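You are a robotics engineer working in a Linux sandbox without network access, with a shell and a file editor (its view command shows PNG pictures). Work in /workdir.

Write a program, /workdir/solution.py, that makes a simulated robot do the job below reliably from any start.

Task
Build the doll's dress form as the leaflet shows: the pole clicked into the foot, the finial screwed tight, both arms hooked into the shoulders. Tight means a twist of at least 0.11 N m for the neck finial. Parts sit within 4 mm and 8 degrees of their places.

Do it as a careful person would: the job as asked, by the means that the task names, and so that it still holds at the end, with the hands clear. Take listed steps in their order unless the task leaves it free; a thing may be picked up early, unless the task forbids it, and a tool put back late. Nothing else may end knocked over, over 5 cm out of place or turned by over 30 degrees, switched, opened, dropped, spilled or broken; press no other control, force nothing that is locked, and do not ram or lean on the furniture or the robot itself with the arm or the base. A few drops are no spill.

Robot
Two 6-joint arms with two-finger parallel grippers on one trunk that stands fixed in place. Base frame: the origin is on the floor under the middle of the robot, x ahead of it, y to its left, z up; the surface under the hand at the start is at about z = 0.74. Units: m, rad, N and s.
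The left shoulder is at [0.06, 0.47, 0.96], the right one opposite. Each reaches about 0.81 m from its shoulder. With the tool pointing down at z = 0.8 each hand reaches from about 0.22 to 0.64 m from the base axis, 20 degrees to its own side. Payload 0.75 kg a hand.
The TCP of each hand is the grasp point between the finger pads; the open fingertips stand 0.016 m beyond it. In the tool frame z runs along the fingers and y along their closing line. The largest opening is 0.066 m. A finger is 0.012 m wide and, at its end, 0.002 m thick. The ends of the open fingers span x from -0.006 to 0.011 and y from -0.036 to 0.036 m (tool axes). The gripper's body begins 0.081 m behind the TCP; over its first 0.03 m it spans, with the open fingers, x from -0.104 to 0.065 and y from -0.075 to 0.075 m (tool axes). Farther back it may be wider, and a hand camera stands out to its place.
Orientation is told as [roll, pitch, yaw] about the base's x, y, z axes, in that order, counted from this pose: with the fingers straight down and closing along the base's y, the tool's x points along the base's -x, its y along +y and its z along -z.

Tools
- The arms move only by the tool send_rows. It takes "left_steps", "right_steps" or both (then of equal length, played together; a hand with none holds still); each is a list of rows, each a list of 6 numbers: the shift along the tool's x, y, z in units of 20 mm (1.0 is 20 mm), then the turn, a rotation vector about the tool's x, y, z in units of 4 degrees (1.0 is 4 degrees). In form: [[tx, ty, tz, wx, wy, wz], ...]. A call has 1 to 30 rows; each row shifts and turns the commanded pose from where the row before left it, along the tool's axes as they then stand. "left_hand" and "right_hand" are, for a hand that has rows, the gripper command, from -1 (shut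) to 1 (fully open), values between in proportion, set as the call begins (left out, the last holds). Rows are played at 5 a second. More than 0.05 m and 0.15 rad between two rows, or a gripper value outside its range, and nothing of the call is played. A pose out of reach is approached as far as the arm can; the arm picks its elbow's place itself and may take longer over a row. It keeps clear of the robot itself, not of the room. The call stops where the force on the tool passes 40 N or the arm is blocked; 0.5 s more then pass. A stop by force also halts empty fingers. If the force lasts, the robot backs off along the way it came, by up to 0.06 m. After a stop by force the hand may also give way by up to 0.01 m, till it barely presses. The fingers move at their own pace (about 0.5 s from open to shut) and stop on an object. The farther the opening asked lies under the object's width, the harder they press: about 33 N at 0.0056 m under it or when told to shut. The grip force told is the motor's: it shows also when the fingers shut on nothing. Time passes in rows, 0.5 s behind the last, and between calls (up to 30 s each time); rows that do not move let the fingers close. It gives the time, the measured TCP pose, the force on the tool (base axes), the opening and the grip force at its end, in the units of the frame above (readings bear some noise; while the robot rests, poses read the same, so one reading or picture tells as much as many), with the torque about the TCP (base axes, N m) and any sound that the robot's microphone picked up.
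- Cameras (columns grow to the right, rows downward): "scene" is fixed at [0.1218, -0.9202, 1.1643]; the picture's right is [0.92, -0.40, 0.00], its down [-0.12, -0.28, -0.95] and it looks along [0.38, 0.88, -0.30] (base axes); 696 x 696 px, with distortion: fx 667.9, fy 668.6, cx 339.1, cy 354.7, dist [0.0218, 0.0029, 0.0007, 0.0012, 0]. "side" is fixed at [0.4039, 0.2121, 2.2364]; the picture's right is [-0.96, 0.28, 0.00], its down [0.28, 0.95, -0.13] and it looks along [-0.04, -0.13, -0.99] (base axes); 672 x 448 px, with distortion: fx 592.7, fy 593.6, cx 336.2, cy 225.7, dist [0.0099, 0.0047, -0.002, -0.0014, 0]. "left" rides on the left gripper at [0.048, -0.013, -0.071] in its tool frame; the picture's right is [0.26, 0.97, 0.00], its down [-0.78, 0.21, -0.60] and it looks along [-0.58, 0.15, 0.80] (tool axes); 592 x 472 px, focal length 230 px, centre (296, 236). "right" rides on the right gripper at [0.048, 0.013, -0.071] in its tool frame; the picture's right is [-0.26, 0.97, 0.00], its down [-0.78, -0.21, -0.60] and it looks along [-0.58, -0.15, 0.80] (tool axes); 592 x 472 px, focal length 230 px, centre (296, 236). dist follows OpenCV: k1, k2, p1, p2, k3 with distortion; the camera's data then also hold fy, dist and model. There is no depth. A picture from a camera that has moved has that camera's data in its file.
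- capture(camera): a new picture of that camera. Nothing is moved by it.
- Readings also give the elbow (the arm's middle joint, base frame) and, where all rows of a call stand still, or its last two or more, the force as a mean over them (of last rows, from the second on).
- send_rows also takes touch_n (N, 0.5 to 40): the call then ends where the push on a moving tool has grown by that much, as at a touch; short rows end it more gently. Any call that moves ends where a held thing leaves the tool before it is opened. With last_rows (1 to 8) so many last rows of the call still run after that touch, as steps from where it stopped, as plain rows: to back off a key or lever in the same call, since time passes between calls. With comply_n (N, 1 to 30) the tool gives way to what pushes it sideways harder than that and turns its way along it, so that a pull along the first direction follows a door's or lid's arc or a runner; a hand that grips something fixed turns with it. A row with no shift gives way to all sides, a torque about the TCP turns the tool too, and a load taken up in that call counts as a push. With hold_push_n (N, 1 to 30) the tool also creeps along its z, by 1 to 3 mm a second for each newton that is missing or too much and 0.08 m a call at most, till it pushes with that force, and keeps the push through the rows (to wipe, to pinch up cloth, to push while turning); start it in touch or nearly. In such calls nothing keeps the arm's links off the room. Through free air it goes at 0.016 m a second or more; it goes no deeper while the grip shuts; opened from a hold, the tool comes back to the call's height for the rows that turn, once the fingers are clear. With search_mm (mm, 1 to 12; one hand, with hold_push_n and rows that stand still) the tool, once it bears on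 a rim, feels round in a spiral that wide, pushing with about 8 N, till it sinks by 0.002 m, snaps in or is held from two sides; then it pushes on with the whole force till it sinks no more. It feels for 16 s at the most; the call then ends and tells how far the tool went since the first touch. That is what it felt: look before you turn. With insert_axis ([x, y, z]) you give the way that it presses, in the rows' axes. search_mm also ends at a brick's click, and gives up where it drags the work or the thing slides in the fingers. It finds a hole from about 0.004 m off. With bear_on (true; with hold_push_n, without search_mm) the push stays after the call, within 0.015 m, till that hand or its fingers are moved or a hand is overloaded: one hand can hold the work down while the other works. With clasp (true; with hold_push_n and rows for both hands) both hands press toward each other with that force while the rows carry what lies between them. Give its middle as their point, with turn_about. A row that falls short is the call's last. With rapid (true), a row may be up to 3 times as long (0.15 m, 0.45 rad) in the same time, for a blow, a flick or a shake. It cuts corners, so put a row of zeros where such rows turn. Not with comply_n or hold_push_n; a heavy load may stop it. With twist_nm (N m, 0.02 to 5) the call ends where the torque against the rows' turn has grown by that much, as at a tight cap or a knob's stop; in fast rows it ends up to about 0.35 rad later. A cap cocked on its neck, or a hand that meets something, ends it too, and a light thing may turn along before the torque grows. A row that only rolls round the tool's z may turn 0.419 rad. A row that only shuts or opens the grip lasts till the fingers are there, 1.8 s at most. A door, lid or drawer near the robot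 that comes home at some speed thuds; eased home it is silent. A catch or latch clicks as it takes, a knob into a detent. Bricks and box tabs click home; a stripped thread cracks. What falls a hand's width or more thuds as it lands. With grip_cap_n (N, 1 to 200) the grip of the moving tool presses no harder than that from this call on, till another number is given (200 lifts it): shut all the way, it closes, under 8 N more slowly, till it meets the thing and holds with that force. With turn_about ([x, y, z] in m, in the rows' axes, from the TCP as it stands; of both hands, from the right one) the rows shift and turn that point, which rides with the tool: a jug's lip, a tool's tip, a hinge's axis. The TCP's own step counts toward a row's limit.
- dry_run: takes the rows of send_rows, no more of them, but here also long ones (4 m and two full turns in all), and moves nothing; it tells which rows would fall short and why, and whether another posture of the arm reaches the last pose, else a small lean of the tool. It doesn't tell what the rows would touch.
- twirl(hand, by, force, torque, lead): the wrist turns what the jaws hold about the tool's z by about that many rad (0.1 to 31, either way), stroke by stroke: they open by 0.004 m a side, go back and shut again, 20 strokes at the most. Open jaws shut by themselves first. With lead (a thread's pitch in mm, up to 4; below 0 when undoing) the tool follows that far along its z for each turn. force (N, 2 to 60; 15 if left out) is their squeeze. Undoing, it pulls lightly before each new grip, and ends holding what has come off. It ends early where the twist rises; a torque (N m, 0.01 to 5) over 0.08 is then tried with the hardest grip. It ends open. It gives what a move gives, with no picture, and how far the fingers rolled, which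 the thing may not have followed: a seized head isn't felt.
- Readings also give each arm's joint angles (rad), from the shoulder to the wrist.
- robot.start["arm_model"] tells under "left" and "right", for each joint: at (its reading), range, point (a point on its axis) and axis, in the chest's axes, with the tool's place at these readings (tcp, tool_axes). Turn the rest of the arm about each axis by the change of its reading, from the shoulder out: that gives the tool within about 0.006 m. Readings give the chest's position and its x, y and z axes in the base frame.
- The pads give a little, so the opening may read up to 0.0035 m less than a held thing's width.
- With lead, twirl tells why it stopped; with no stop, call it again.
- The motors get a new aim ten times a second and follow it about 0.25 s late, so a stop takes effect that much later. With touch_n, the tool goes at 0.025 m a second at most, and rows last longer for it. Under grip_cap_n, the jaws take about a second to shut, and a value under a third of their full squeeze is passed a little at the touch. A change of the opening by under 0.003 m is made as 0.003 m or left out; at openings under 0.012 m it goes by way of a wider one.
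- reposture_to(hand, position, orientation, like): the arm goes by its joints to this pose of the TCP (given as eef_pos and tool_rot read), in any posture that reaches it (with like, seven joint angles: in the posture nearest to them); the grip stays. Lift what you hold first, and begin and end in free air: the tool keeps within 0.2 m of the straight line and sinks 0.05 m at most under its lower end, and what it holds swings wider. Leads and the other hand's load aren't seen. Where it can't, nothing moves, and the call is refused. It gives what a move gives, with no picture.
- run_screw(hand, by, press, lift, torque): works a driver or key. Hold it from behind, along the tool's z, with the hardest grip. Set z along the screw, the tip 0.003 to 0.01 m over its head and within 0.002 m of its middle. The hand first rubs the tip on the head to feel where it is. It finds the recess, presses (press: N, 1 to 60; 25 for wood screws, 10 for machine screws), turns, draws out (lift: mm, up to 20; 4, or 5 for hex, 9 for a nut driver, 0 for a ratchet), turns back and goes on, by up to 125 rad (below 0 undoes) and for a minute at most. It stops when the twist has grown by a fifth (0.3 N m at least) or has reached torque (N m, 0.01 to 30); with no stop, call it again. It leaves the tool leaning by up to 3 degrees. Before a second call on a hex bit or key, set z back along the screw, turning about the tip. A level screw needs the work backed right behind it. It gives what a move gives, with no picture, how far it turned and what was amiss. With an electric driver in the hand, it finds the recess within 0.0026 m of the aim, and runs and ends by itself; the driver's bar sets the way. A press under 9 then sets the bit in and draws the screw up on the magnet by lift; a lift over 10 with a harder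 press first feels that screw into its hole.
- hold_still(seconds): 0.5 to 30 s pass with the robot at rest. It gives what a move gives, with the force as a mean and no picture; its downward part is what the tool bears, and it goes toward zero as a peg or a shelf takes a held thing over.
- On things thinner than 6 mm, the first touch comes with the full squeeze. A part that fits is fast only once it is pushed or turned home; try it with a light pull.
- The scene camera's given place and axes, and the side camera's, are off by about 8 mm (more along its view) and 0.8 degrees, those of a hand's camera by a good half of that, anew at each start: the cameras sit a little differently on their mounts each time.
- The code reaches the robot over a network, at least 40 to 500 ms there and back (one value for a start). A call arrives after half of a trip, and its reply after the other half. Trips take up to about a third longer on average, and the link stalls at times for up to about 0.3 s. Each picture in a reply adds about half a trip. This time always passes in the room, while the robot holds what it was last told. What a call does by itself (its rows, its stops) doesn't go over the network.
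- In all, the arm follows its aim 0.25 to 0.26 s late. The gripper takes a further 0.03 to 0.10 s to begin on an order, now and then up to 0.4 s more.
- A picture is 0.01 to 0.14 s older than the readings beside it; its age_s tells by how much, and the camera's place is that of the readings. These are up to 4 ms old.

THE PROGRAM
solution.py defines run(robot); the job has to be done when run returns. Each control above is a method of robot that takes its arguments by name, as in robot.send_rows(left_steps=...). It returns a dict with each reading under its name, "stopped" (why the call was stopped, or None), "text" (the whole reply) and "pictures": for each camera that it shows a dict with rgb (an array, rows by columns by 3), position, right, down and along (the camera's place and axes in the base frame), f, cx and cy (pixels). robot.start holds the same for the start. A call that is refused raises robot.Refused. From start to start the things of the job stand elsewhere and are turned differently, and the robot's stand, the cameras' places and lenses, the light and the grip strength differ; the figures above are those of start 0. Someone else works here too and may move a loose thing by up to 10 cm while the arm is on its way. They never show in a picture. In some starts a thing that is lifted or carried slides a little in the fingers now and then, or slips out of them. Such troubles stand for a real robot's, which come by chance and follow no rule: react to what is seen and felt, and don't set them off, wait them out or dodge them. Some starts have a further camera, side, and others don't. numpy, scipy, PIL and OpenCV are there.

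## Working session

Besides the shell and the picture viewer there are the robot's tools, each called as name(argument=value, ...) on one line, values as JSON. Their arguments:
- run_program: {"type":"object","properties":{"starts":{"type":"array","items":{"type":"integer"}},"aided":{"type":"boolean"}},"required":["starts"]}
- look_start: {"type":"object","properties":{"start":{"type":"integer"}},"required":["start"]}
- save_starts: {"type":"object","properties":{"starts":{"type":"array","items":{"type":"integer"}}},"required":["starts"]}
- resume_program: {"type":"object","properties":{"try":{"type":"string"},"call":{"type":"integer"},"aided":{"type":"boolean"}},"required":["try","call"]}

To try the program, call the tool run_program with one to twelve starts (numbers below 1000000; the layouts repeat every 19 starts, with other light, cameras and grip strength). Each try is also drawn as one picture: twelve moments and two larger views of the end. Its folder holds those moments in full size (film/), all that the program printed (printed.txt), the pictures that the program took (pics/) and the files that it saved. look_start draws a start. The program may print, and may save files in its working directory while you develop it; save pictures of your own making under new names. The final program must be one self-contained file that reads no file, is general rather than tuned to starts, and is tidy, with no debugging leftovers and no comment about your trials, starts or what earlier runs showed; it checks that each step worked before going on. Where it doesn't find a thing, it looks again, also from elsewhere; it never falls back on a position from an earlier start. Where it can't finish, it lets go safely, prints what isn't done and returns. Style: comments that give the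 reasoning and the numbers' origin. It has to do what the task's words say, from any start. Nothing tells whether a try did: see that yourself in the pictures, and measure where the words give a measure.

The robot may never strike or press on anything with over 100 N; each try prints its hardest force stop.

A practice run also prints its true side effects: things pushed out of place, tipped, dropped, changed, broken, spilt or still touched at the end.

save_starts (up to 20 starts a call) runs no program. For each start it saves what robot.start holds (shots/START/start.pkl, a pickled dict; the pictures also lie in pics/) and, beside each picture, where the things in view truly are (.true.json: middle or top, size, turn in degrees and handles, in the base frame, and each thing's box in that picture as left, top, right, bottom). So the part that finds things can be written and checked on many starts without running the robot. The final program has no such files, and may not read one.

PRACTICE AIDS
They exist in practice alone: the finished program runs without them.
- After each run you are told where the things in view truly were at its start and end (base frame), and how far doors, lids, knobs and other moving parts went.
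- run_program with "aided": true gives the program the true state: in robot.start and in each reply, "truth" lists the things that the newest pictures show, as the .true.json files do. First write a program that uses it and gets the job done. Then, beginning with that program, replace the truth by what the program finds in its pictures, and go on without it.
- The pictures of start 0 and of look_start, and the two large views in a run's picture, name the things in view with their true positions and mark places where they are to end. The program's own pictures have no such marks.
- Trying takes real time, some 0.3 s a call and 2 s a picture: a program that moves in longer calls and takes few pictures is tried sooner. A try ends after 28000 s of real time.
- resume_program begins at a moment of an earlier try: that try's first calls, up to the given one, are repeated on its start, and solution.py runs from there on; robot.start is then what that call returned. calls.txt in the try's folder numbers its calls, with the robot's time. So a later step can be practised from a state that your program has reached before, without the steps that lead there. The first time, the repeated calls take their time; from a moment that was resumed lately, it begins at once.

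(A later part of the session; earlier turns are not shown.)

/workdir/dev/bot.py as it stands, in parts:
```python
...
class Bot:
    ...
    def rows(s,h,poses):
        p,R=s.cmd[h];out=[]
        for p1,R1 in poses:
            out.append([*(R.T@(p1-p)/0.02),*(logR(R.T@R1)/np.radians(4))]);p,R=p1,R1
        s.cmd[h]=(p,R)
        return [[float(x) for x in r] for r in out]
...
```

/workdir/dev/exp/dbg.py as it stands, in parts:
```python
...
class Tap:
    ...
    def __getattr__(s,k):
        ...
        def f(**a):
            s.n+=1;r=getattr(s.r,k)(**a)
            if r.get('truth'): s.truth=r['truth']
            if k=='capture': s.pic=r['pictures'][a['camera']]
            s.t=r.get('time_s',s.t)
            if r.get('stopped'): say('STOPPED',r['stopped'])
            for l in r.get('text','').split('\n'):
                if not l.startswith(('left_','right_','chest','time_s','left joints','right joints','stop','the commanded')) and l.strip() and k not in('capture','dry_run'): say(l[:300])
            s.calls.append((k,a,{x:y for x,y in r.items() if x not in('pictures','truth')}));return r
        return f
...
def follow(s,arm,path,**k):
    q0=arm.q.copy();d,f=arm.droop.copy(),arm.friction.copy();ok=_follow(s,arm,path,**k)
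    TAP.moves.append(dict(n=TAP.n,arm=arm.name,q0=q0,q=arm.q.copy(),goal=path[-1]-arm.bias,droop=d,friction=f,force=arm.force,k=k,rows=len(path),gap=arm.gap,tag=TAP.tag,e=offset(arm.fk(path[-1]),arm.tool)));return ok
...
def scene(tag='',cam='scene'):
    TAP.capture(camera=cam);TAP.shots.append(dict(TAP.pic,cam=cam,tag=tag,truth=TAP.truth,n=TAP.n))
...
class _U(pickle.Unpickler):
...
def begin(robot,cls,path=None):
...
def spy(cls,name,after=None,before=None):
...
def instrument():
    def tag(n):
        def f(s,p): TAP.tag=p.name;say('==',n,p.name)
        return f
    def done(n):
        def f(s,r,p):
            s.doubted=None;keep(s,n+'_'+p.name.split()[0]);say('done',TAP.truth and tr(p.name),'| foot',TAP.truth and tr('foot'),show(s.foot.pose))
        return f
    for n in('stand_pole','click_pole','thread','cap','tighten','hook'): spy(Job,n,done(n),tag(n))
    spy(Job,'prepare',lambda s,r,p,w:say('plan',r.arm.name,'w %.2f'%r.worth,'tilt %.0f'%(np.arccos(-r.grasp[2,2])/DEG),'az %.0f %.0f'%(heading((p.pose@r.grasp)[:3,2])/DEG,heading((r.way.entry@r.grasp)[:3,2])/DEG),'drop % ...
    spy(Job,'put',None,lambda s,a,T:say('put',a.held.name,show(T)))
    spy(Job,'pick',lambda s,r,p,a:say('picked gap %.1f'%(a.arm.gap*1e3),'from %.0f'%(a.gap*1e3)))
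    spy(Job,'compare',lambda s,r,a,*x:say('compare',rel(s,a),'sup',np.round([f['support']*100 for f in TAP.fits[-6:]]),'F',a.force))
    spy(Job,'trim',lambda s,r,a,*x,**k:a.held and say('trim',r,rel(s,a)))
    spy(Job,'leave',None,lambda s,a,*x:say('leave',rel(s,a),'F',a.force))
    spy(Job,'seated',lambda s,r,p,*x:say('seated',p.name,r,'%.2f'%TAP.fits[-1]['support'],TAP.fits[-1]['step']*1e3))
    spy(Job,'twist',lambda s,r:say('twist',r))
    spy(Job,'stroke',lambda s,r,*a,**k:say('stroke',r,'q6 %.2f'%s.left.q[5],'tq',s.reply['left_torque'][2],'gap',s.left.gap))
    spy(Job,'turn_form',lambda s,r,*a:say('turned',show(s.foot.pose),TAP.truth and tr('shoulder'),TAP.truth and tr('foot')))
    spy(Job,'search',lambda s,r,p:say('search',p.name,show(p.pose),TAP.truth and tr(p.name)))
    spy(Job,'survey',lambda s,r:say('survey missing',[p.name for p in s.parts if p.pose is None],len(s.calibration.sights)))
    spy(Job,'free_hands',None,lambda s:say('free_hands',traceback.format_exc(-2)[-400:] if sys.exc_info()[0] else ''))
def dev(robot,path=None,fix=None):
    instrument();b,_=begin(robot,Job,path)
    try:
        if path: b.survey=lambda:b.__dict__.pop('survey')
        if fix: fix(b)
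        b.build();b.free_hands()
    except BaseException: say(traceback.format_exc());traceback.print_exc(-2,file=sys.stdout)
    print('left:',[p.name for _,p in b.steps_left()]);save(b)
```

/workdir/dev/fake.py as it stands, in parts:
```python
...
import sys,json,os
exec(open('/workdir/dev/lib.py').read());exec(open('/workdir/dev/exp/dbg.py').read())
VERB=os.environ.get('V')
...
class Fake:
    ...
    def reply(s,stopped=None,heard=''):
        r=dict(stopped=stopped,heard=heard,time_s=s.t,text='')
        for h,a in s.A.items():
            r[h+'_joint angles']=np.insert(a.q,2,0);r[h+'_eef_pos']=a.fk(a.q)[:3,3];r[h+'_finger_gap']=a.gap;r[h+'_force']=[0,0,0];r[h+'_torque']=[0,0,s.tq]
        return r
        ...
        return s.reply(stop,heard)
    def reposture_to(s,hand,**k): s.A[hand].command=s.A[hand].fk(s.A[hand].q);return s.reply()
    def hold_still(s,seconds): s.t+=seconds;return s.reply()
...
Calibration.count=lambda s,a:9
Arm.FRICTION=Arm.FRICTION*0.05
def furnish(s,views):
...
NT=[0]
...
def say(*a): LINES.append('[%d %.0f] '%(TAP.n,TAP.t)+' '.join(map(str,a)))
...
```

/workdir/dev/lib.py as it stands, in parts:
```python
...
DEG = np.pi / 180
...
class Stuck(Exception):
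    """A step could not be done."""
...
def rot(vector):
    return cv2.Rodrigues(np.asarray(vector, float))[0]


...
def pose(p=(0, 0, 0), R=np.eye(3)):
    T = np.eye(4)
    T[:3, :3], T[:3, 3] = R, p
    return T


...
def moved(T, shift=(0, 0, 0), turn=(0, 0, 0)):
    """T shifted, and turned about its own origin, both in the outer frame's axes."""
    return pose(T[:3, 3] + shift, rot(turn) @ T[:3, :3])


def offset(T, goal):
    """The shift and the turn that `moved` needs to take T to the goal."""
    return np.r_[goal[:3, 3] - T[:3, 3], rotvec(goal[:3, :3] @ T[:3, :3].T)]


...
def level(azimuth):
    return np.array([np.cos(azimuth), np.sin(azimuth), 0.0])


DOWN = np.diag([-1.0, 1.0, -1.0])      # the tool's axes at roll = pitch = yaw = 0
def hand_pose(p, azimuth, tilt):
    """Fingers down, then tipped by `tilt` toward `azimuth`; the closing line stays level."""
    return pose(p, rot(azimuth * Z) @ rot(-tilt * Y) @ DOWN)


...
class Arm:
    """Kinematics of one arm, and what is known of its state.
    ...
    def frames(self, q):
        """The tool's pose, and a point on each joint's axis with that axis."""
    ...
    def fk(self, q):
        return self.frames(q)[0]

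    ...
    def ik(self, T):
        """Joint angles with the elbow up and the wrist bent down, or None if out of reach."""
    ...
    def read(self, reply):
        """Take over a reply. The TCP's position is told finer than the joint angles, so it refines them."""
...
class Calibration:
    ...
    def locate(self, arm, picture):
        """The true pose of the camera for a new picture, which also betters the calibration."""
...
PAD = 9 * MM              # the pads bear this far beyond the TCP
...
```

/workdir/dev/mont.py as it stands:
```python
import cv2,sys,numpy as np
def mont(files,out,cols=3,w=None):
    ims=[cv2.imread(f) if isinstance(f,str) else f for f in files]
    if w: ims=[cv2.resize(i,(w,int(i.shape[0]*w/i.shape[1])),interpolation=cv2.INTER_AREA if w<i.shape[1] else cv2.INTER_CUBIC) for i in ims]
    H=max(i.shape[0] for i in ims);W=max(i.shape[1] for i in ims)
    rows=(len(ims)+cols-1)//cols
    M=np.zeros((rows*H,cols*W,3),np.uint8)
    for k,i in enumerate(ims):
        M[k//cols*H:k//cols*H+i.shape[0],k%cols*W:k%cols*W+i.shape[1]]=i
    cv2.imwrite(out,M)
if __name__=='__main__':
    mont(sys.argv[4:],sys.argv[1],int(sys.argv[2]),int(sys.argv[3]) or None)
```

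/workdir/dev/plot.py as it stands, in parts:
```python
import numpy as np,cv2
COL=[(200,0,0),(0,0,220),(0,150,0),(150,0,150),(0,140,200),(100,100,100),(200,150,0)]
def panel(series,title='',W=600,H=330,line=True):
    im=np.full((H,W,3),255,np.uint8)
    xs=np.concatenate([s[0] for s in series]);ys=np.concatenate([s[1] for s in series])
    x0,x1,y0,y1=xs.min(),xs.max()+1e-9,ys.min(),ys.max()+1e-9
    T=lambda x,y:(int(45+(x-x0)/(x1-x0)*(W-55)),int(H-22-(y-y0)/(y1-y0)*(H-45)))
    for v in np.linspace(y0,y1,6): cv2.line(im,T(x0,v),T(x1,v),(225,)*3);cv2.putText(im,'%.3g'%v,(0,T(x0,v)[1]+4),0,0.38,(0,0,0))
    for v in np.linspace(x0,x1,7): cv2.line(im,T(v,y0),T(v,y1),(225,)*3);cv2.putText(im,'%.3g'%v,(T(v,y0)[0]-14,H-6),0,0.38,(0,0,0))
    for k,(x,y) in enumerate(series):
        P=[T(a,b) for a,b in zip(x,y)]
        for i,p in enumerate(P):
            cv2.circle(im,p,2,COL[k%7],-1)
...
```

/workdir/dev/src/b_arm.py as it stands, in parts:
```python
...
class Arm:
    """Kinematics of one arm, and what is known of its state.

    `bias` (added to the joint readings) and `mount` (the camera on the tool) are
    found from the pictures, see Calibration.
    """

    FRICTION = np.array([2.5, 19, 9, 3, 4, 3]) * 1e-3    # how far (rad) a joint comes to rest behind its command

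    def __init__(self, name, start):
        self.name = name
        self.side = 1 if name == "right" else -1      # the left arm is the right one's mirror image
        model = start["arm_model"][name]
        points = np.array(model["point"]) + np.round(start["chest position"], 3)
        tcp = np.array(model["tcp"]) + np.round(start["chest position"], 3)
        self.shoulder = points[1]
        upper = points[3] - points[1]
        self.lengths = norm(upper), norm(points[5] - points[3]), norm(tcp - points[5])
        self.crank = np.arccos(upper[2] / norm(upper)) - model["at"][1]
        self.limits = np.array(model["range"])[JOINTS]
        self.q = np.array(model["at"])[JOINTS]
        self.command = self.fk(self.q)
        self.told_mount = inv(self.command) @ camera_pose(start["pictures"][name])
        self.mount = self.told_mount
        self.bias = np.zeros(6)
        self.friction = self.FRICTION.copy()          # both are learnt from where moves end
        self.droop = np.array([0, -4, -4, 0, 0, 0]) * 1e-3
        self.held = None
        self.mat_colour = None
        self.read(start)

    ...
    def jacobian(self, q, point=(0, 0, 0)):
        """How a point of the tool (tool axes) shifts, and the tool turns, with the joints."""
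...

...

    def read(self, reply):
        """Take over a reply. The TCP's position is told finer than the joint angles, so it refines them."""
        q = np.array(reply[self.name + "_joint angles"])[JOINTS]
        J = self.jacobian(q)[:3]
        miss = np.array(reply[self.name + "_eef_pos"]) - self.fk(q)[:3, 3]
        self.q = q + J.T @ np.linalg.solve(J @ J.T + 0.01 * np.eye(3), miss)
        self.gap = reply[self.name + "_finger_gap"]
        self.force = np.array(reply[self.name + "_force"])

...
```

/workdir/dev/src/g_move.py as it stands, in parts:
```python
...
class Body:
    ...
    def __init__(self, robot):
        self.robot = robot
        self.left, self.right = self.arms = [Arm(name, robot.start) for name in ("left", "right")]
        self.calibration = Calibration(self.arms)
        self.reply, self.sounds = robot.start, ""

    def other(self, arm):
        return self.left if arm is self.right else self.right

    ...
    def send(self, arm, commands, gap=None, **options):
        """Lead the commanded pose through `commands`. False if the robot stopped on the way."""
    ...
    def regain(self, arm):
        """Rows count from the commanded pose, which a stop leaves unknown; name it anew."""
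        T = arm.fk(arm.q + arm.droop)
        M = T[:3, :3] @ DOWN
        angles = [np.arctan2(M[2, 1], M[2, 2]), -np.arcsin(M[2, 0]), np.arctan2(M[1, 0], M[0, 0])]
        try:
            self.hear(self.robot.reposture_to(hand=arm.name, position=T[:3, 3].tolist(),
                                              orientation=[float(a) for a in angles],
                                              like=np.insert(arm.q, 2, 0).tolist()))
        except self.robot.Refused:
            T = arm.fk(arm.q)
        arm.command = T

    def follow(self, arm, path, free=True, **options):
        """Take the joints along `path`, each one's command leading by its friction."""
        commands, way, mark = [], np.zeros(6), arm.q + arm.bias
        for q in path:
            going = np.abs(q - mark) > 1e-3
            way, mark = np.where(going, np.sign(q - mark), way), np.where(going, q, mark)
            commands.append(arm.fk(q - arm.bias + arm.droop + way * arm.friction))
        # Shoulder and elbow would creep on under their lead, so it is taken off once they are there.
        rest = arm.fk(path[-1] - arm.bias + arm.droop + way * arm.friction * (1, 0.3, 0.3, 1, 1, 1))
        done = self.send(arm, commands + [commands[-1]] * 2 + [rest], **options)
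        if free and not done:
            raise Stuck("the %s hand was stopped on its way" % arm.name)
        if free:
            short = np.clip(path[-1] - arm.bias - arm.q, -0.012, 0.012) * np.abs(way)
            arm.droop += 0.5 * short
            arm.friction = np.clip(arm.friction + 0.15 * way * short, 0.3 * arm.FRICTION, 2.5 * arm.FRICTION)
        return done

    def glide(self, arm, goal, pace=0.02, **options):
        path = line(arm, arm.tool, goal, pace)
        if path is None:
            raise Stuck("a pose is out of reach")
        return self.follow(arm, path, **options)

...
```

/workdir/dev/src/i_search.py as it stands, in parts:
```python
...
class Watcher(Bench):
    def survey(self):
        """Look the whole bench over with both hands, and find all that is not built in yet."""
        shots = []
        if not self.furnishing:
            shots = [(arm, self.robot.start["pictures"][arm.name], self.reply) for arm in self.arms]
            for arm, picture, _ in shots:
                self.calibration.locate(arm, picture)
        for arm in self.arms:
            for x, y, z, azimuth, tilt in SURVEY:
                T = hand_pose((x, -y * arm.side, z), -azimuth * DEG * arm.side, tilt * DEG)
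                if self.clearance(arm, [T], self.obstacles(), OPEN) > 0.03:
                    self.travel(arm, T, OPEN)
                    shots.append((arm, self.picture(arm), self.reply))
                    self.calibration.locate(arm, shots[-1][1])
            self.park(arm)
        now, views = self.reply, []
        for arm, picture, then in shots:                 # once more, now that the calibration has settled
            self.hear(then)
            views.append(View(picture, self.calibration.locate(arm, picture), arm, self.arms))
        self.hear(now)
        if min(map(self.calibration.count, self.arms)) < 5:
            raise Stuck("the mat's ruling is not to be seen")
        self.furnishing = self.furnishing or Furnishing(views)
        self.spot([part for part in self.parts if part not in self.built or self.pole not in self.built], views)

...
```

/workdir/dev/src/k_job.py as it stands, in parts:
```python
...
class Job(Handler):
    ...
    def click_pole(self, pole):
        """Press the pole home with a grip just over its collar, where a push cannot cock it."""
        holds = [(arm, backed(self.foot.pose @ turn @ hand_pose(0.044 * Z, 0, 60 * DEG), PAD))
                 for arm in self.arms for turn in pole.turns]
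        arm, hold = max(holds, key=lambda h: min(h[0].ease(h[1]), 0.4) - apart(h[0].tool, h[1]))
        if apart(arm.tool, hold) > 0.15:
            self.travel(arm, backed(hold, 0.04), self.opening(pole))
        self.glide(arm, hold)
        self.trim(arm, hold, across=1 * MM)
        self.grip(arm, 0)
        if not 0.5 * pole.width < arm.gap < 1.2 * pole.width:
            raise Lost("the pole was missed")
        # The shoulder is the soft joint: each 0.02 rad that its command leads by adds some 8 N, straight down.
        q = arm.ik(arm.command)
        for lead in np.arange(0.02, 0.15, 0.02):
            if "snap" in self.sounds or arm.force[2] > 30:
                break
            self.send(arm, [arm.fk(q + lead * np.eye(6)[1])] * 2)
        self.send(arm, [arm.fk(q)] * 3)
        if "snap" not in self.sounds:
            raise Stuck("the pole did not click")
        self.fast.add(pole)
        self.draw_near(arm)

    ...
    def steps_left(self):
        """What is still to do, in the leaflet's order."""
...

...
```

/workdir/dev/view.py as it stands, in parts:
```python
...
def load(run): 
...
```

View /workdir/pics/v.png

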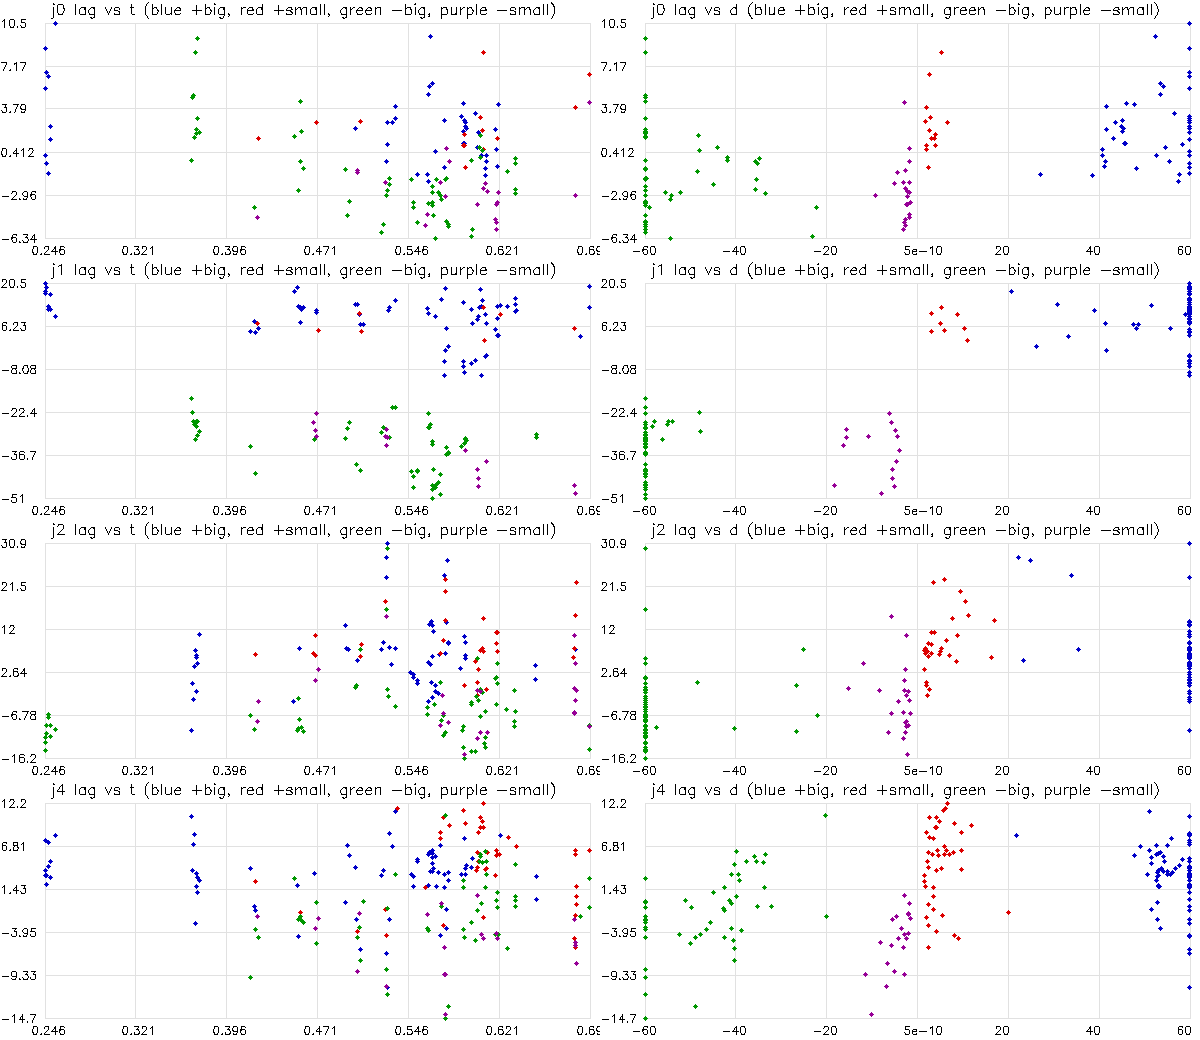

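```bash
cd /workdir/dev; cat > an11.py <<'E'
from view import *
from plot import *
R=pickle.load(open('/tmp/rows.pkl','rb'));ims=[]
for run in sorted({m['run'] for m in R}):
  for arm in('left','right'):
    S=[]
    for j in (1,2):
      for sg in (1,-1):
        r=[m for m in R if m['run']==run and m['arm']==arm and sg*m['d'][j]>.004]
        lag=np.array([m['goal'][j]+m['droop'][j]+sg*m['fr'][j]-m['q'][j] for m in r])*1e3
        S.append((np.array([m['n'] for m in r]),lag))
    ims.append(panel(S,run+' '+arm+' j1+ blue, j1- red, j2+ green, j2- purple',line=False,H=230))
mont(ims,'/workdir/pics/v.png',2)
E
python3 an11.py
```

```text
(no output)
```

View /workdir/pics/v.png

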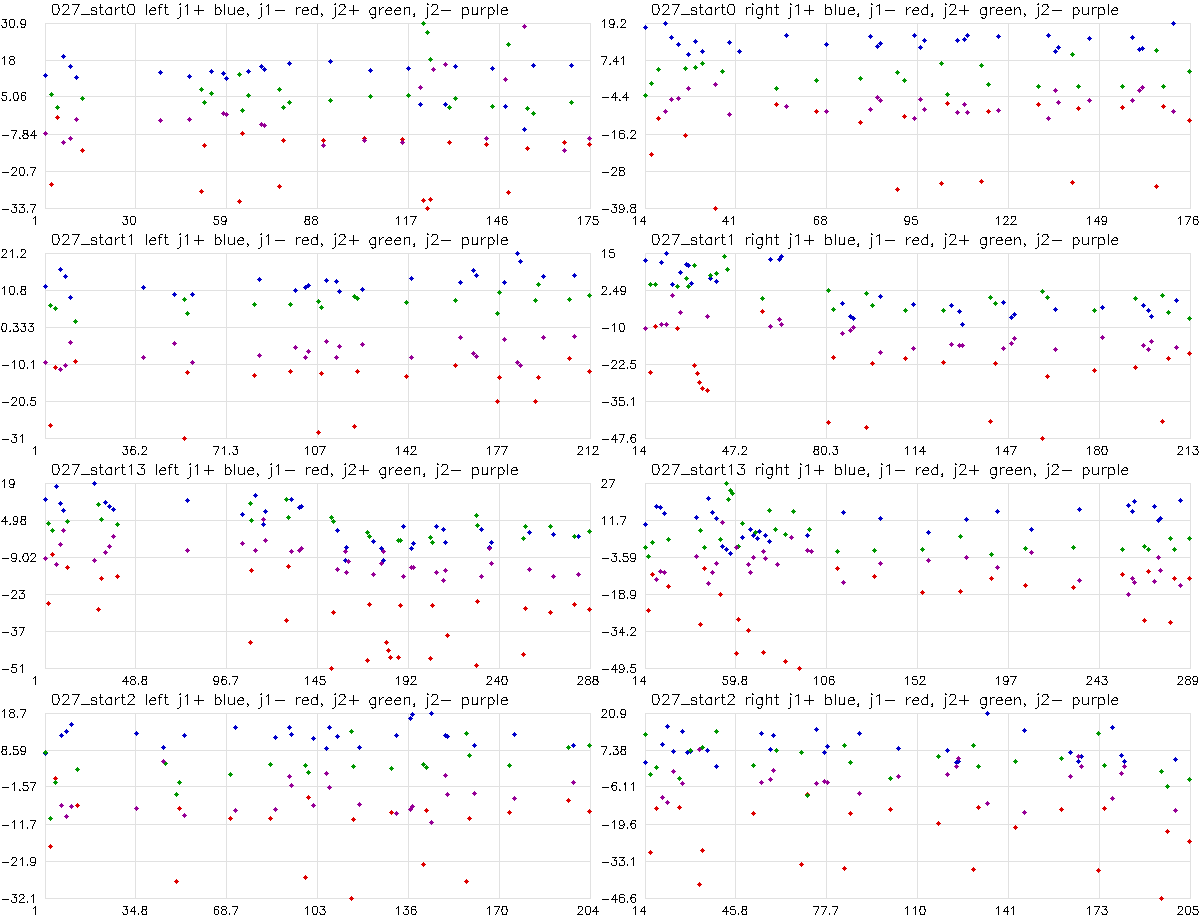

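```bash
cd /workdir/dev; cat > an12.py <<'E'
from view import *
from lib import *
from plot import *
np.set_printoptions(precision=3,suppress=True,linewidth=200)
L=load('027_start1')
for i,(k,a,r) in enumerate(L['calls']):
    if 66<=i<=78 and k!='capture': print(i+1,k,{x:(len(y) if 'steps' in x else np.round(y,3) if x!='hand' else y) for x,y in a.items() if x!='like'},r['right_eef_pos'],r['right_tool_rot'],r['right_joint angles'][1:4:2],r['right_force'],str(r['stopped'])[:20], r['text'][:0])
def ends(run):
    L=load(run);A={h:Arm(h,L['start']) for h in('left','right')};out=[];bad=set()
    for i,(k,a,r) in enumerate(L['calls']):
        for h,arm in A.items():
            q0=arm.q.copy()
            if h+'_eef_pos' in r: arm.read(r)
            if k=='send_rows' and h+'_steps' in a:
                Q=[]
                for row in np.array(a[h+'_steps']):
                    T=arm.command;arm.command=moved(T,T[:3,:3]@row[:3]*.02,T[:3,:3]@row[3:]*4*DEG);Q.append(arm.ik(arm.command))
                if r['stopped']: bad.add(h)
                if h not in bad and len(Q)>=4 and np.abs(Q[-2]-Q[-3]).max()<1e-5:
                    T,P,_=arm.frames(arm.q);hh=lambda p:(p-arm.shoulder)@level(arm.side*arm.q[0])
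                    out.append(dict(n=i+1,h=h,lag=Q[-2]-arm.q,way=np.sign((Q[-2]-Q[-1]).round(4)),q=arm.q.copy(),d=arm.q-q0,e=hh(P[2]),w=hh(P[3]),t=hh(T[:3,3]),rows=len(Q),step=Q[-4]-Q[-5] if len(Q)>4 else Q[-4]*0,gap=arm.gap,run=run))
    return out
R=sum((ends('027_start%d'%k) for k in(0,1,2,13)),[]);ims=[]
for j,xs in((1,('g','step')),(2,('g2','step'))):
  for xk in xs:
    S=[]
    for sg in(1,-1):
      for big in(1,0):
        r=[m for m in R if m['way'][j]==sg and (m['rows']>5)==big]
        x=[(m['e']*1.5+m['w']*1.+m['t']*.5) if xk=='g' else (m['w']-m['e'])+.5*(m['t']-m['e']) if xk=='g2' else m['step'][j]*1e3 for m in r]
        S.append((np.array(x),np.array([m['lag'][j]*1e3 for m in r])))
    ims.append(panel(S,'j%d lag vs %s (blue +long, red +short, green -long, purple -short)'%(j,xk),line=False,H=300))
mont(ims,'/workdir/pics/v.png',2)
E
python3 an12.py | cut -c1-230
```

```text
67 send_rows {'right_steps': 2} [0.4261, 0.0044, 0.7886] [0.028, -1.042, 1.321] [0.817, 1.641] [-5.7, -5.7, 7.2] None 
68 send_rows {'right_steps': 2} [0.4263, 0.0046, 0.7883] [0.031, -1.049, 1.318] [0.82, 1.641] [-7.4, -10.7, 15.1] None 
69 send_rows {'right_steps': 2} [0.426, 0.0047, 0.788] [0.044, -1.054, 1.306] [0.824, 1.639] [-12.2, -14.5, 24.0] None 
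70 send_rows {'right_steps': 2} [0.426, 0.005, 0.7878] [0.042, -1.056, 1.311] [0.826, 1.639] [-0.3, -0.4, 1.0] stopped in row 2 (ri 
71 reposture_to {'hand': 'right', 'position': array([0.427, 0.006, 0.791]), 'orientation': array([ 0.032, -1.066,  1.321])} [0.4259, 0.005, 0.7878] [0.028, -1.056, 1.326] [0.826, 1.639] [-2.9, -4.7, 7.1] None 
72 send_rows {'right_steps': 3} [0.4264, 0.0057, 0.7875] [0.03, -1.065, 1.328] [0.831, 1.635] [2.8, 0.1, 1.1] stopped in row 3 (ri 
73 reposture_to {'hand': 'right', 'position': array([0.428, 0.007, 0.791]), 'orientation': array([ 0.018, -1.074,  1.34 ])} [0.4263, 0.0056, 0.7875] [0.028, -1.065, 1.33] [0.831, 1.635] [-3.8, -4.0, 7.1] None 
74 send_rows {'right_steps': 3} [0.4266, 0.0062, 0.7873] [0.033, -1.068, 1.326] [0.834, 1.634] [2.8, 1.2, 1.5] stopped in row 3 (ri 
75 reposture_to {'hand': 'right', 'position': array([0.428, 0.007, 0.791]), 'orientation': array([ 0.025, -1.079,  1.335])} [0.4265, 0.0061, 0.7873] [0.03, -1.069, 1.33] [0.834, 1.634] [-5.1, -4.9, 7.1] None 
76 send_rows {'right_steps': 3} [0.4268, 0.0065, 0.7869] [0.037, -1.071, 1.323] [0.836, 1.632] [1.2, -0.1, 2.6] stopped in row 3 (ri 
77 reposture_to {'hand': 'right', 'position': array([0.428, 0.008, 0.79 ]), 'orientation': array([ 0.029, -1.083,  1.331])} [0.4268, 0.0064, 0.787] [0.033, -1.073, 1.328] [0.836, 1.632] [-3.8, -5.2, 7.5] None 
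78 send_rows {'right_steps': 3} [0.4268, 0.0065, 0.7872] [0.038, -1.059, 1.315] [0.831, 1.632] [6.3, 5.4, -0.1] None 
79 send_rows {'left_steps': 2, 'grip_cap_n': np.int64(200), 'left_hand': np.float64(1.0)} [0.4268, 0.0065, 0.7872] [0.038, -1.058, 1.316] [0.829, 1.632] [5.4, 5.5, 0.1] None 
```

View /workdir/pics/v.png

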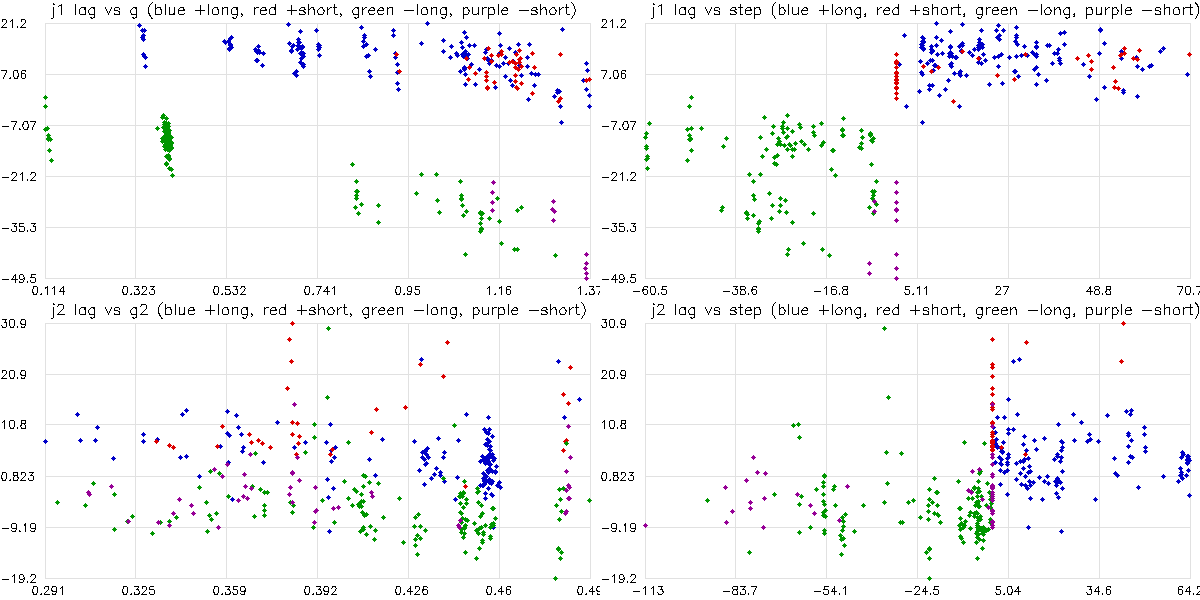

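```bash
cd /workdir/dev; cat > an13.py <<'E'
import io,contextlib
with contextlib.redirect_stdout(io.StringIO()): exec(open('an12.py').read().split('ims=[]')[0]+'ims=[]')
from scipy.optimize import least_squares
for j in range(6):
    if j in(1,2): r=[m for m in R if m['way'][j]!=0]
    else: r=[dict(m,way=np.sign(m['step'])) for m in R if abs(m['step'][j])>.004]
    y=np.array([m['lag'][j] for m in r])*1e3;w=np.array([m['way'][j] for m in r])
    g=np.array([m['w'] if j==1 else m['t']-m['e'] if j==2 else m['t']-m['w'] for m in r])
    A=np.c_[np.ones(len(r)),g,w,w*g];f=least_squares(lambda x:A@x-y,np.zeros(4),loss='cauchy',f_scale=4);e=A@f.x-y
    print(j,len(r),'droop %.1f + %.1f g, friction %.1f + %.1f g'%tuple(f.x),'mad %.1f'%(1.48*np.median(abs(e))),'g',g.min().round(2),g.max().round(2),[round(float(np.median([x for x,m in zip(e,r) if m['run']==run and m['h']==h])),1) for run in sorted({m['run'] for m in r}) for h in('left','right')])
    if j==1:
        for name,g in (('e',[m['e'] for m in r]),('t',[m['t'] for m in r]),('e+t',[m['e']+m['t'] for m in r]),('e+w',[m['e']+m['w'] for m in r])):
            g=np.array(g);A=np.c_[np.ones(len(r)),g,w,w*g];f=least_squares(lambda x:A@x-y,np.zeros(4),loss='cauchy',f_scale=4);e=A@f.x-y;print('   ',name,f.x.round(1),'mad %.1f'%(1.48*np.median(abs(e))))
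E
python3 an13.py
```

```text
0 206 droop 1.9 + -7.1 g, friction 0.2 + 12.4 g mad 3.8 g -0.06 0.17 [0.1, 0.5, 0.8, 1.7, 2.2, -5.3, -1.9, 0.4]
1 354 droop 20.0 + -66.2 g, friction 4.9 + 34.8 g mad 3.4 g 0.16 0.58 [-0.5, -1.4, 0.1, -1.7, 1.1, 1.0, -1.8, 3.3]
    e [  1.3 -47.9  14.6  23.9] mad 3.9
    t [ 18.4 -52.5   3.   33.7] mad 4.2
    e+t [  9.7 -25.5   9.9  14. ] mad 4.0
    e+w [  9.5 -28.6  10.6  14.6] mad 3.6
2 381 droop 4.6 + -15.4 g, friction 6.7 + -4.4 g mad 4.8 g 0.16 0.42 [-0.3, 1.2, -0.9, 0.4, -0.2, 0.1, 0.2, -1.9]
3 283 droop -5.3 + 21.5 g, friction 0.1 + 32.7 g mad 8.6 g -0.08 0.17 [-5.2, 2.5, 0.1, -3.5, -4.0, 9.2, 4.3, 2.6]
4 293 droop -0.6 + 12.5 g, friction 2.8 + 9.6 g mad 5.0 g -0.09 0.17 [-0.7, -0.1, 2.9, -1.0, -0.9, -0.8, 1.8, -2.5]
5 305 droop 4.5 + -16.6 g, friction 0.2 + 25.8 g mad 8.4 g -0.06 0.17 [2.6, -1.4, -0.8, 5.3, 3.3, -4.8, -2.4, -1.7]
```

```bash
cd /workdir/dev; cat >> an13.py <<'E'
def model(m,j): return {1:20-66*m['w']+m['way'][1]*(5+35*m['w']),2:-1+m['way'][2]*5.5}[j]
for j in(1,2): print(j,[round(float(np.median([(m['lag'][j]*1e3-model(m,j))*m['way'][j] for m in R if m['run']==run and m['h']==h and m['way'][j]==sg])),0) for run in sorted({m['run'] for m in R}) for h in('left','right') for sg in(1,-1)])
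# offset of the command after the last reposture
for run,h in(('027_start1','right'),('027_start13','left'),('027_start2','right'),('027_start2','left')):
    L=load(run);C=L['calls'];arm=Arm(h,L['start']);ii=[i for i,(k,a,r) in enumerate(C) if k=='reposture_to' and a['hand']==h]
    for i0,i1 in zip(ii,ii[1:]+[len(C)]):
        if i1-i0<25: continue
        a=C[i0][1];o=a['orientation'];T0=pose(a['position'],rot(o[2]*Z)@rot(o[1]*Y)@rot(o[0]*X)@DOWN);arm.read(C[i0][2]);M=arm.tool;arm.read(C[i0-1][2]);M0=arm.tool;T=np.eye(4);D=[]
        for k,a,r in C[i0+1:i1]:
            if k=='send_rows' and h+'_steps' in a and not r['stopped']:
                P=[]
                for row in np.array(a[h+'_steps']): T=moved(T,T[:3,:3]@row[:3]*.02,T[:3,:3]@row[3:]*4*DEG);P.append(T)
                arm.read(r)
                if len(P)>5 and np.abs(P[-2]-P[-3]).max()<1e-5:
                    w=(arm.frames(arm.q)[1][3]-arm.shoulder)@level(arm.side*arm.q[0]);way=np.sign((arm.ik(T0@P[-2])-arm.ik(T0@P[-1])).round(4));m=dict(w=w,way=way)
                    D.append((P[-2],arm.q+np.r_[0,model(m,1),model(m,2),0,0,0]*1e-3))
        f=least_squares(lambda x:np.concatenate([(arm.ik(moved(T0,x[:3],x[3:])@P)-q)/[4,4,5,9,5,9]*1e3 for P,q in D]),np.zeros(6),loss='cauchy')
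        print(run,h,i0+1,len(D),'cmd-target',(f.x*1e3).round(1),'measured-target',(offset(T0,M)*1e3).round(1),'before',(offset(T0,M0)*1e3).round(1))
E
python3 an13.py | tail -9; python3 - <<'E'
import sys;sys.path.insert(0,'/workdir/dev')
from view import *
C=load('027_start1')['calls'];print([l for l in C[70][2]['text'].split('\n') if not l.startswith(('left_','right_','chest'))],[l for l in C[69][2]['text'].split('\n') if not l.startswith(('left_','right_','chest'))])
E
```

```text
2 381 droop 4.6 + -15.4 g, friction 6.7 + -4.4 g mad 4.8 g 0.16 0.42 [-0.3, 1.2, -0.9, 0.4, -0.2, 0.1, 0.2, -1.9]
3 283 droop -5.3 + 21.5 g, friction 0.1 + 32.7 g mad 8.6 g -0.08 0.17 [-5.2, 2.5, 0.1, -3.5, -4.0, 9.2, 4.3, 2.6]
4 293 droop -0.6 + 12.5 g, friction 2.8 + 9.6 g mad 5.0 g -0.09 0.17 [-0.7, -0.1, 2.9, -1.0, -0.9, -0.8, 1.8, -2.5]
5 305 droop 4.5 + -16.6 g, friction 0.2 + 25.8 g mad 8.4 g -0.06 0.17 [2.6, -1.4, -0.8, 5.3, 3.3, -4.8, -2.4, -1.7]
1 [-0.0, -1.0, 1.0, -1.0, -0.0, -0.0, 0.0, -6.0, -1.0, 2.0, -1.0, 3.0, -0.0, -3.0, -3.0, 4.0]
2 [0.0, -3.0, -3.0, -1.0, 3.0, 1.0, 2.0, -2.0, 0.0, -1.0, -1.0, -0.0, -0.0, -0.0, 2.0, -4.0]
027_start1 right 77 26 cmd-target [ -3.7  -2.1 -10.6 -10.8  11.4   0.8] measured-target [ -1.4  -1.4  -3.4 -10.2   3.1   1.2] before [-1.4 -1.3 -3.5 -9.4  6.2 -0.8]
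027_start13 left 148 17 cmd-target [ -4.7   1.8 -12.   11.6  15.8  -3.2] measured-target [-1.1  0.5 -3.3  6.9  0.3 -4.5] before [-1.1  0.6 -3.5  5.8  6.6  0.5]
027_start13 left 249 8 cmd-target [ -6.1   1.4 -13.   10.7  19.7  -4.2] measured-target [ -4.4   2.6 -14.6  20.5  16.4  -5. ] before [ -4.3   2.6 -14.8  18.5  20.7  -1.4]
['time_s: 146.3', 'stops so far: 1, the hardest at 40 N'] ['time_s: 145.4', "right joints allow a turn about the tool's z of: [5.411, -0.524]", 'stops so far: 1, the hardest at 40 N', 'stopped in row 2 (right hand): the force on the tool passed its limit at 40 N (the readings are from after the stop); the commanded pose is now the measured one']
```

```bash
cd /workdir/dev; cat > lagfit.py <<'E'
from view import *
from lib import *
from scipy.optimize import least_squares
import glob
np.set_printoptions(precision=1,suppress=True,linewidth=200)
D=[];keys=[]
for d in sorted(sum((glob.glob('/workdir/runs/%s*'%r) for r in sys.argv[1:]),[])):
  L=load(d.split('/')[-1])
  for h in('left','right'):
    arm=Arm(h,L['start']);key=len(keys);keys.append(arm.q.copy());T0=arm.fk(arm.q);T=np.eye(4);ok=True
    for k,a,r in L['calls']:
        if k=='reposture_to' and a['hand']==h:
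            o=a['orientation'];T0=pose(a['position'],rot(o[2]*Z)@rot(o[1]*Y)@rot(o[0]*X)@DOWN);T=np.eye(4);key=None;ok=True
        if k=='send_rows' and h+'_steps' in a:
            P=[]
            for row in np.array(a[h+'_steps']): T=moved(T,T[:3,:3]@row[:3]*.02,T[:3,:3]@row[3:]*4*DEG);P.append(T)
            arm.read(r);ok&=not r['stopped']
            if ok and len(P)>5 and np.abs(P[-2]-P[-3]).max()<1e-5:
                Q=[arm.ik(T0@p) for p in P[-6:]];F,pts,ax=arm.frames(arm.q);step=Q[2]-Q[1]
                way=np.where(np.abs(step)>.003,np.sign(step),0);way[1:3]=np.sign((Q[-2]-Q[-1]).round(4))[1:3]
                # sensitivity to the start offset
                S=np.zeros((6,6))
                if key is not None:
                    for j in range(6): S[:,j]=(arm.ik(arm.fk(keys[key]+1e-3*np.eye(6)[j])@P[-2])-Q[-2])/1e-3
                com=(pts[3]+F[:3,3])/2
                D.append(dict(key=key,S=S,lag=(Q[-2]-arm.q)*1e3,way=way,w=(pts[3]-arm.shoulder)@level(arm.side*arm.q[0]),g=np.cross(ax,com-pts)[:,2],h=h,run=d))
print(len(D))
def res(x,full=False):
    a,b,c,e=x[:24].reshape(4,6);off=x[24:].reshape(-1,6);out=[]
    for m in D:
        g=m['g'].copy();g[1]=-m['w']
        r=m['lag']+(m['S']@off[m['key']] if m['key'] is not None else 0)-(a+b*g+m['way']*(c+e*np.abs(g)))
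        out.append(r*(m['way']!=0))
    out=np.array(out)
    return out if full else np.r_[out.ravel(),off.ravel()/8,x[:6]/3,x[6:24]/100]
f=least_squares(res,np.zeros(24+6*len(keys)),loss='soft_l1',f_scale=3);r=res(f.x,1)
print('const,grav,fric,fric*|g|');print(f.x[:24].reshape(4,6));print(f.x[24:].reshape(-1,6));print('mad',np.array([1.48*np.median(np.abs(c[c!=0])) for c in r.T]))
E
python3 lagfit.py 027
```

```text
357
const,grav,fric,fric*|g|
[[-1.7  4.7 -1.3 -1.   1.3  0.6]
 [ 0.  66.5 21.8 75.  24.3 -0. ]
 [ 1.9  2.6  7.1  1.4  2.5  1.1]
 [ 0.  40.8 -2.6 32.3 -6.1  0. ]]
[[ -2.1 -15.4  -8.8  -1.4   2.3  -0.4]
 [ -0.9 -16.9  -7.   -0.6   1.8   1.4]
 [ -1.5 -13.5 -10.4   0.9   6.   -2.5]
 [  1.8 -16.6  -5.3  -3.9  -0.2   3.5]
 [  0.1 -12.9  -9.   -2.3   2.3   2.5]
 [ -4.9 -17.7  -5.   -1.   -0.3   0.9]
 [ -1.8 -15.4 -10.1  -1.2   4.4   0.2]
 [ -1.9 -14.1  -5.6  -0.4  -0.9  -0.7]]
mad [2.3 3.  3.1 3.7 3.5 4.9]
```

```bash
cd /workdir/dev; sed -e 's/g=m\[.g.\].copy();g\[1\]=-m\[.w.\]/g=m["g"]/; s/x\[:6\]\/3,x\[6:24\]\/100/x[:6]*9,x[6:18]\/100,x[18:24]*[9,.01,9,9,9,9]/' lagfit.py > /tmp/lf2.py; cp /tmp/lf2.py lagfit2.py; python3 lagfit2.py 027 | grep -v '^ \[ *[-0-9. ]*\]$' | head; python3 lagfit2.py 027 | sed -n 3,6p
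```

```text
357
const,grav,fric,fric*|g|
[[-1.   3.2 -0.  -0.4  1.1  0.4]
 [-0.  38.9 -0.   0.  -0.   0. ]]
[[ -1.6 -15.5  -8.9  -1.    2.3  -0.4]
 [ -1.6 -14.1  -6.    0.5  -0.8  -0.7]]
mad [2.3 2.8 3.1 3.7 3.7 5. ]
[[-1.   3.2 -0.  -0.4  1.1  0.4]
 [ 0.  57.  26.3 77.8 22.5  0. ]
 [ 1.9  1.8  6.4  2.1  2.3  1. ]
 [-0.  38.9 -0.   0.  -0.   0. ]]
```

```bash
cd /workdir/dev && python3 - <<'E'
p='src/b_arm.py';s=open(p).read()
s=s.replace('''    FRICTION = np.array([2.5, 19, 9, 3, 4, 3]) * 1e-3    # how far (rad) a joint comes to rest behind its command
''','''    # Fitted to where moves end: by how much (rad) a joint sags per metre of the hand's lever,
    # and by how much it trails its command, without load and per metre of that lever.
    SAG = np.array([0, 52, 26, 78, 22, 0]) * 1e-3
    FRICTION, GEAR_FRICTION = np.array([[2, 2, 6.5, 2.5, 2.5, 1.5], [0, 39, 0, 0, 0, 0]]) * 1e-3
    STIFFNESS = np.array([100, 240, 450, 60, 200, 10])   # N m per rad, from readings while pressing
''')
s=s.replace('''        self.friction = self.FRICTION.copy()          # both are learnt from where moves end
        self.droop = np.array([0, -4, -4, 0, 0, 0]) * 1e-3
''','''        self.droop = np.zeros(6)                      # what `lead` leaves over, learnt from where moves end
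''')
s=s.replace('''    def read(self, reply):''','''    def lead(self, q, way=0):
        """The command that lets the joints rest at the readings q, when they last went this way (-1 to 1 each)."""
        lever = self.jacobian(q, -0.1 * Z)[2]
        return self.fk(q + self.droop + self.SAG * lever + way * (self.FRICTION + self.GEAR_FRICTION * np.abs(lever)))

    def read(self, reply):''')
open(p,'w').write(s)
p='src/g_move.py';s=open(p).read()
s=s.replace('''        self.reply, self.sounds = robot.start, ""
''','''        self.reply, self.sounds = robot.start, ""
        for arm in self.arms:
            self.regain(arm)
''')
s=s.replace('''which a stop leaves unknown; name it anew."""
        T = arm.fk(arm.q + arm.droop)''','''which is unknown at the start and after a stop; name it anew."""
        T = arm.lead(arm.q)''')
a=s.index("            commands.append(arm.fk(q - arm.bias");b=s.index("    def glide")
s=s[:a]+'''            commands.append(arm.lead(q - arm.bias, way))
        # Shoulder and elbow would creep on under their lead, so most of it is taken off once they are there.
        rest = arm.lead(path[-1] - arm.bias, way * (1, 0.3, 0.3, 1, 1, 1))
        done = self.send(arm, commands + [commands[-1]] * 2 + [rest], **options)
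        if free and not done:
            raise Stuck("the %s hand was stopped on its way" % arm.name)
        if free:
            arm.droop = np.clip(0.9 * arm.droop + 0.3 * (path[-1] - arm.bias - arm.q) * np.abs(way), -0.01, 0.01)
        return done

    def press(self, arm, force, point):
        """Change the command so that a point of the tool, which bears on something, pushes with this force."""
        torque = arm.jacobian(arm.q, point)[:3].T @ (force + arm.force)
        return self.send(arm, [arm.fk(arm.ik(arm.command) + 0.7 * torque / arm.STIFFNESS)] * 2)

'''+s[b:]
open(p,'w').write(s)
p='src/i_search.py';s=open(p).read()
s=s.replace("self.robot.start[\"pictures\"][arm.name], self.reply)","self.robot.start[\"pictures\"][arm.name], self.robot.start)")
s=s.replace('''            for arm, picture, _ in shots:
                self.calibration.locate(arm, picture)
''','''            for arm, picture, _ in shots:
                self.calibration.locate(arm, picture)
''')
open(p,'w').write(s)
p='src/k_job.py';s=open(p).read()
s=s.replace("hand_pose(0.044 * Z, 0, 60 * DEG)","hand_pose(0.05 * Z, 0, 60 * DEG)")
a=s.index("        # The shoulder is the soft joint");b=s.index('        if "snap" not in self.sounds:')
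s=s[:a]+'''        relaxed = arm.command
        for push in (6, 10, 14, 18, 21, 24, 27, 30, 32, 32):      # up to 24 N are needed, and friction takes some
            if "snap" in self.sounds or not self.press(arm, -push * Z, PAD * Z):
                break
        self.send(arm, [relaxed] * 3)
'''+s[b:]
open(p,'w').write(s)
p='exp/dbg.py';s=open(p).read()
s=s.replace("d,f=arm.droop.copy(),arm.friction.copy()","d,f=arm.droop.copy(),0")
s=s.replace("    spy(Job,'twist'","    spy(Job,'press',lambda s,r,a,f,p:say('press',f[2],a.force,s.sounds))\n    spy(Job,'twist'")
s=s.replace("s.calls.append((k,a,{x:y for x,y in r.items() if x not in('pictures','truth')}));return r","s.calls.append((k,a,{x:y if x!='pictures' else {c:{u:v for u,v in p.items() if u!='rgb'} for c,p in y.items()} for x,y in r.items() if x!='truth'}));return r")
s=s.replace("traceback.format_exc(-2)[-400:] if sys.exc_info()[0] else ''","(str(sys.exc_info()[1]),' '.join(f.name+':'+str(f.lineno) for f in traceback.extract_tb(sys.exc_info()[2]) if f.name!='g')) if sys.exc_info()[0] else ''")
s=s.replace('''    instrument();b,_=begin(robot,Job,path)
''','''    instrument();b,_=begin(robot,Job,path)
    def limit(s):
        if sys.exc_info()[0]:
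            NT.append(0)
            if len(NT)>MAXT: scene('end');raise KeyError('enough')
    spy(Job,'free_hands',None,limit)
''')
s=s.replace("def dev(robot","NT=[];MAXT=3\ndef dev(robot")
s=s.replace("except BaseException: say(traceback.format_exc());traceback.print_exc(-2,file=sys.stdout)","except BaseException as e: say(traceback.format_exc(-3));print(repr(e))")
s=s.replace("print('left:',[p.name for _,p in b.steps_left()])","print('left:',len(b.steps_left()),[p.name for _,p in b.steps_left()[:1]])")
open(p,'w').write(s)
p='fake.py';s=open(p).read()
s=s.replace("Arm.FRICTION=Arm.FRICTION*0.05","Arm.FRICTION=Arm.FRICTION*0.05;Arm.GEAR_FRICTION=Arm.SAG=Arm.SAG*0;Arm.STIFFNESS=Arm.STIFFNESS*30")
s=s.replace("    def reposture_to(s,hand,**k): s.A[hand].command=s.A[hand].fk(s.A[hand].q);return s.reply()","    def reposture_to(s,hand,position,orientation,like): o=orientation;s.A[hand].command=pose(position,rot(o[2]*Z)@rot(o[1]*Y)@rot(o[0]*X)@DOWN);return s.reply()")
open(p,'w').write(s)
E
python3 build.py full; python3 fake.py 2; ls ../runs/027_start13/pics | head -5;  ls ../runs/027_start13/pics | wc -l; cat ../runs/027_start13/pics/$(ls ../runs/027_start13/pics | grep json | sed -n 5p); du -sh ../runs; df -h /workdir | tail -1
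```

```text
start 2 calls 387 sim 825 cpu 8 left [] foot [340.  50.]
r.22/75/180>-0 r.26/60/42>120 l.21/55/-90>-90 PUT l.17/35/-104>-90d36 l.32/50/-90>-90 l.38/35/-121>-90 l.35/25/-90>-90 l.41/10/-90>-90 r.30/25/11>30 r.40/35/-15>15 r.19/85/-116>90 r.23/80/-141>90
000_left.json
000_left.png
000_right.json
000_right.png
000_scene.json
114
{"position": [0.3949, 0.2003, 1.0514], "right": [-0.4154, 0.9096, 0.0114], "down": [0.7206, 0.3214, 0.6145], "along": [0.5552, 0.2635, -0.7889], "f": 229.8, "cx": 296.0, "cy": 236.0, "age_s": 0.046}952M	../runs
/dev/vda        252G  2.5G   79G   4% /
```

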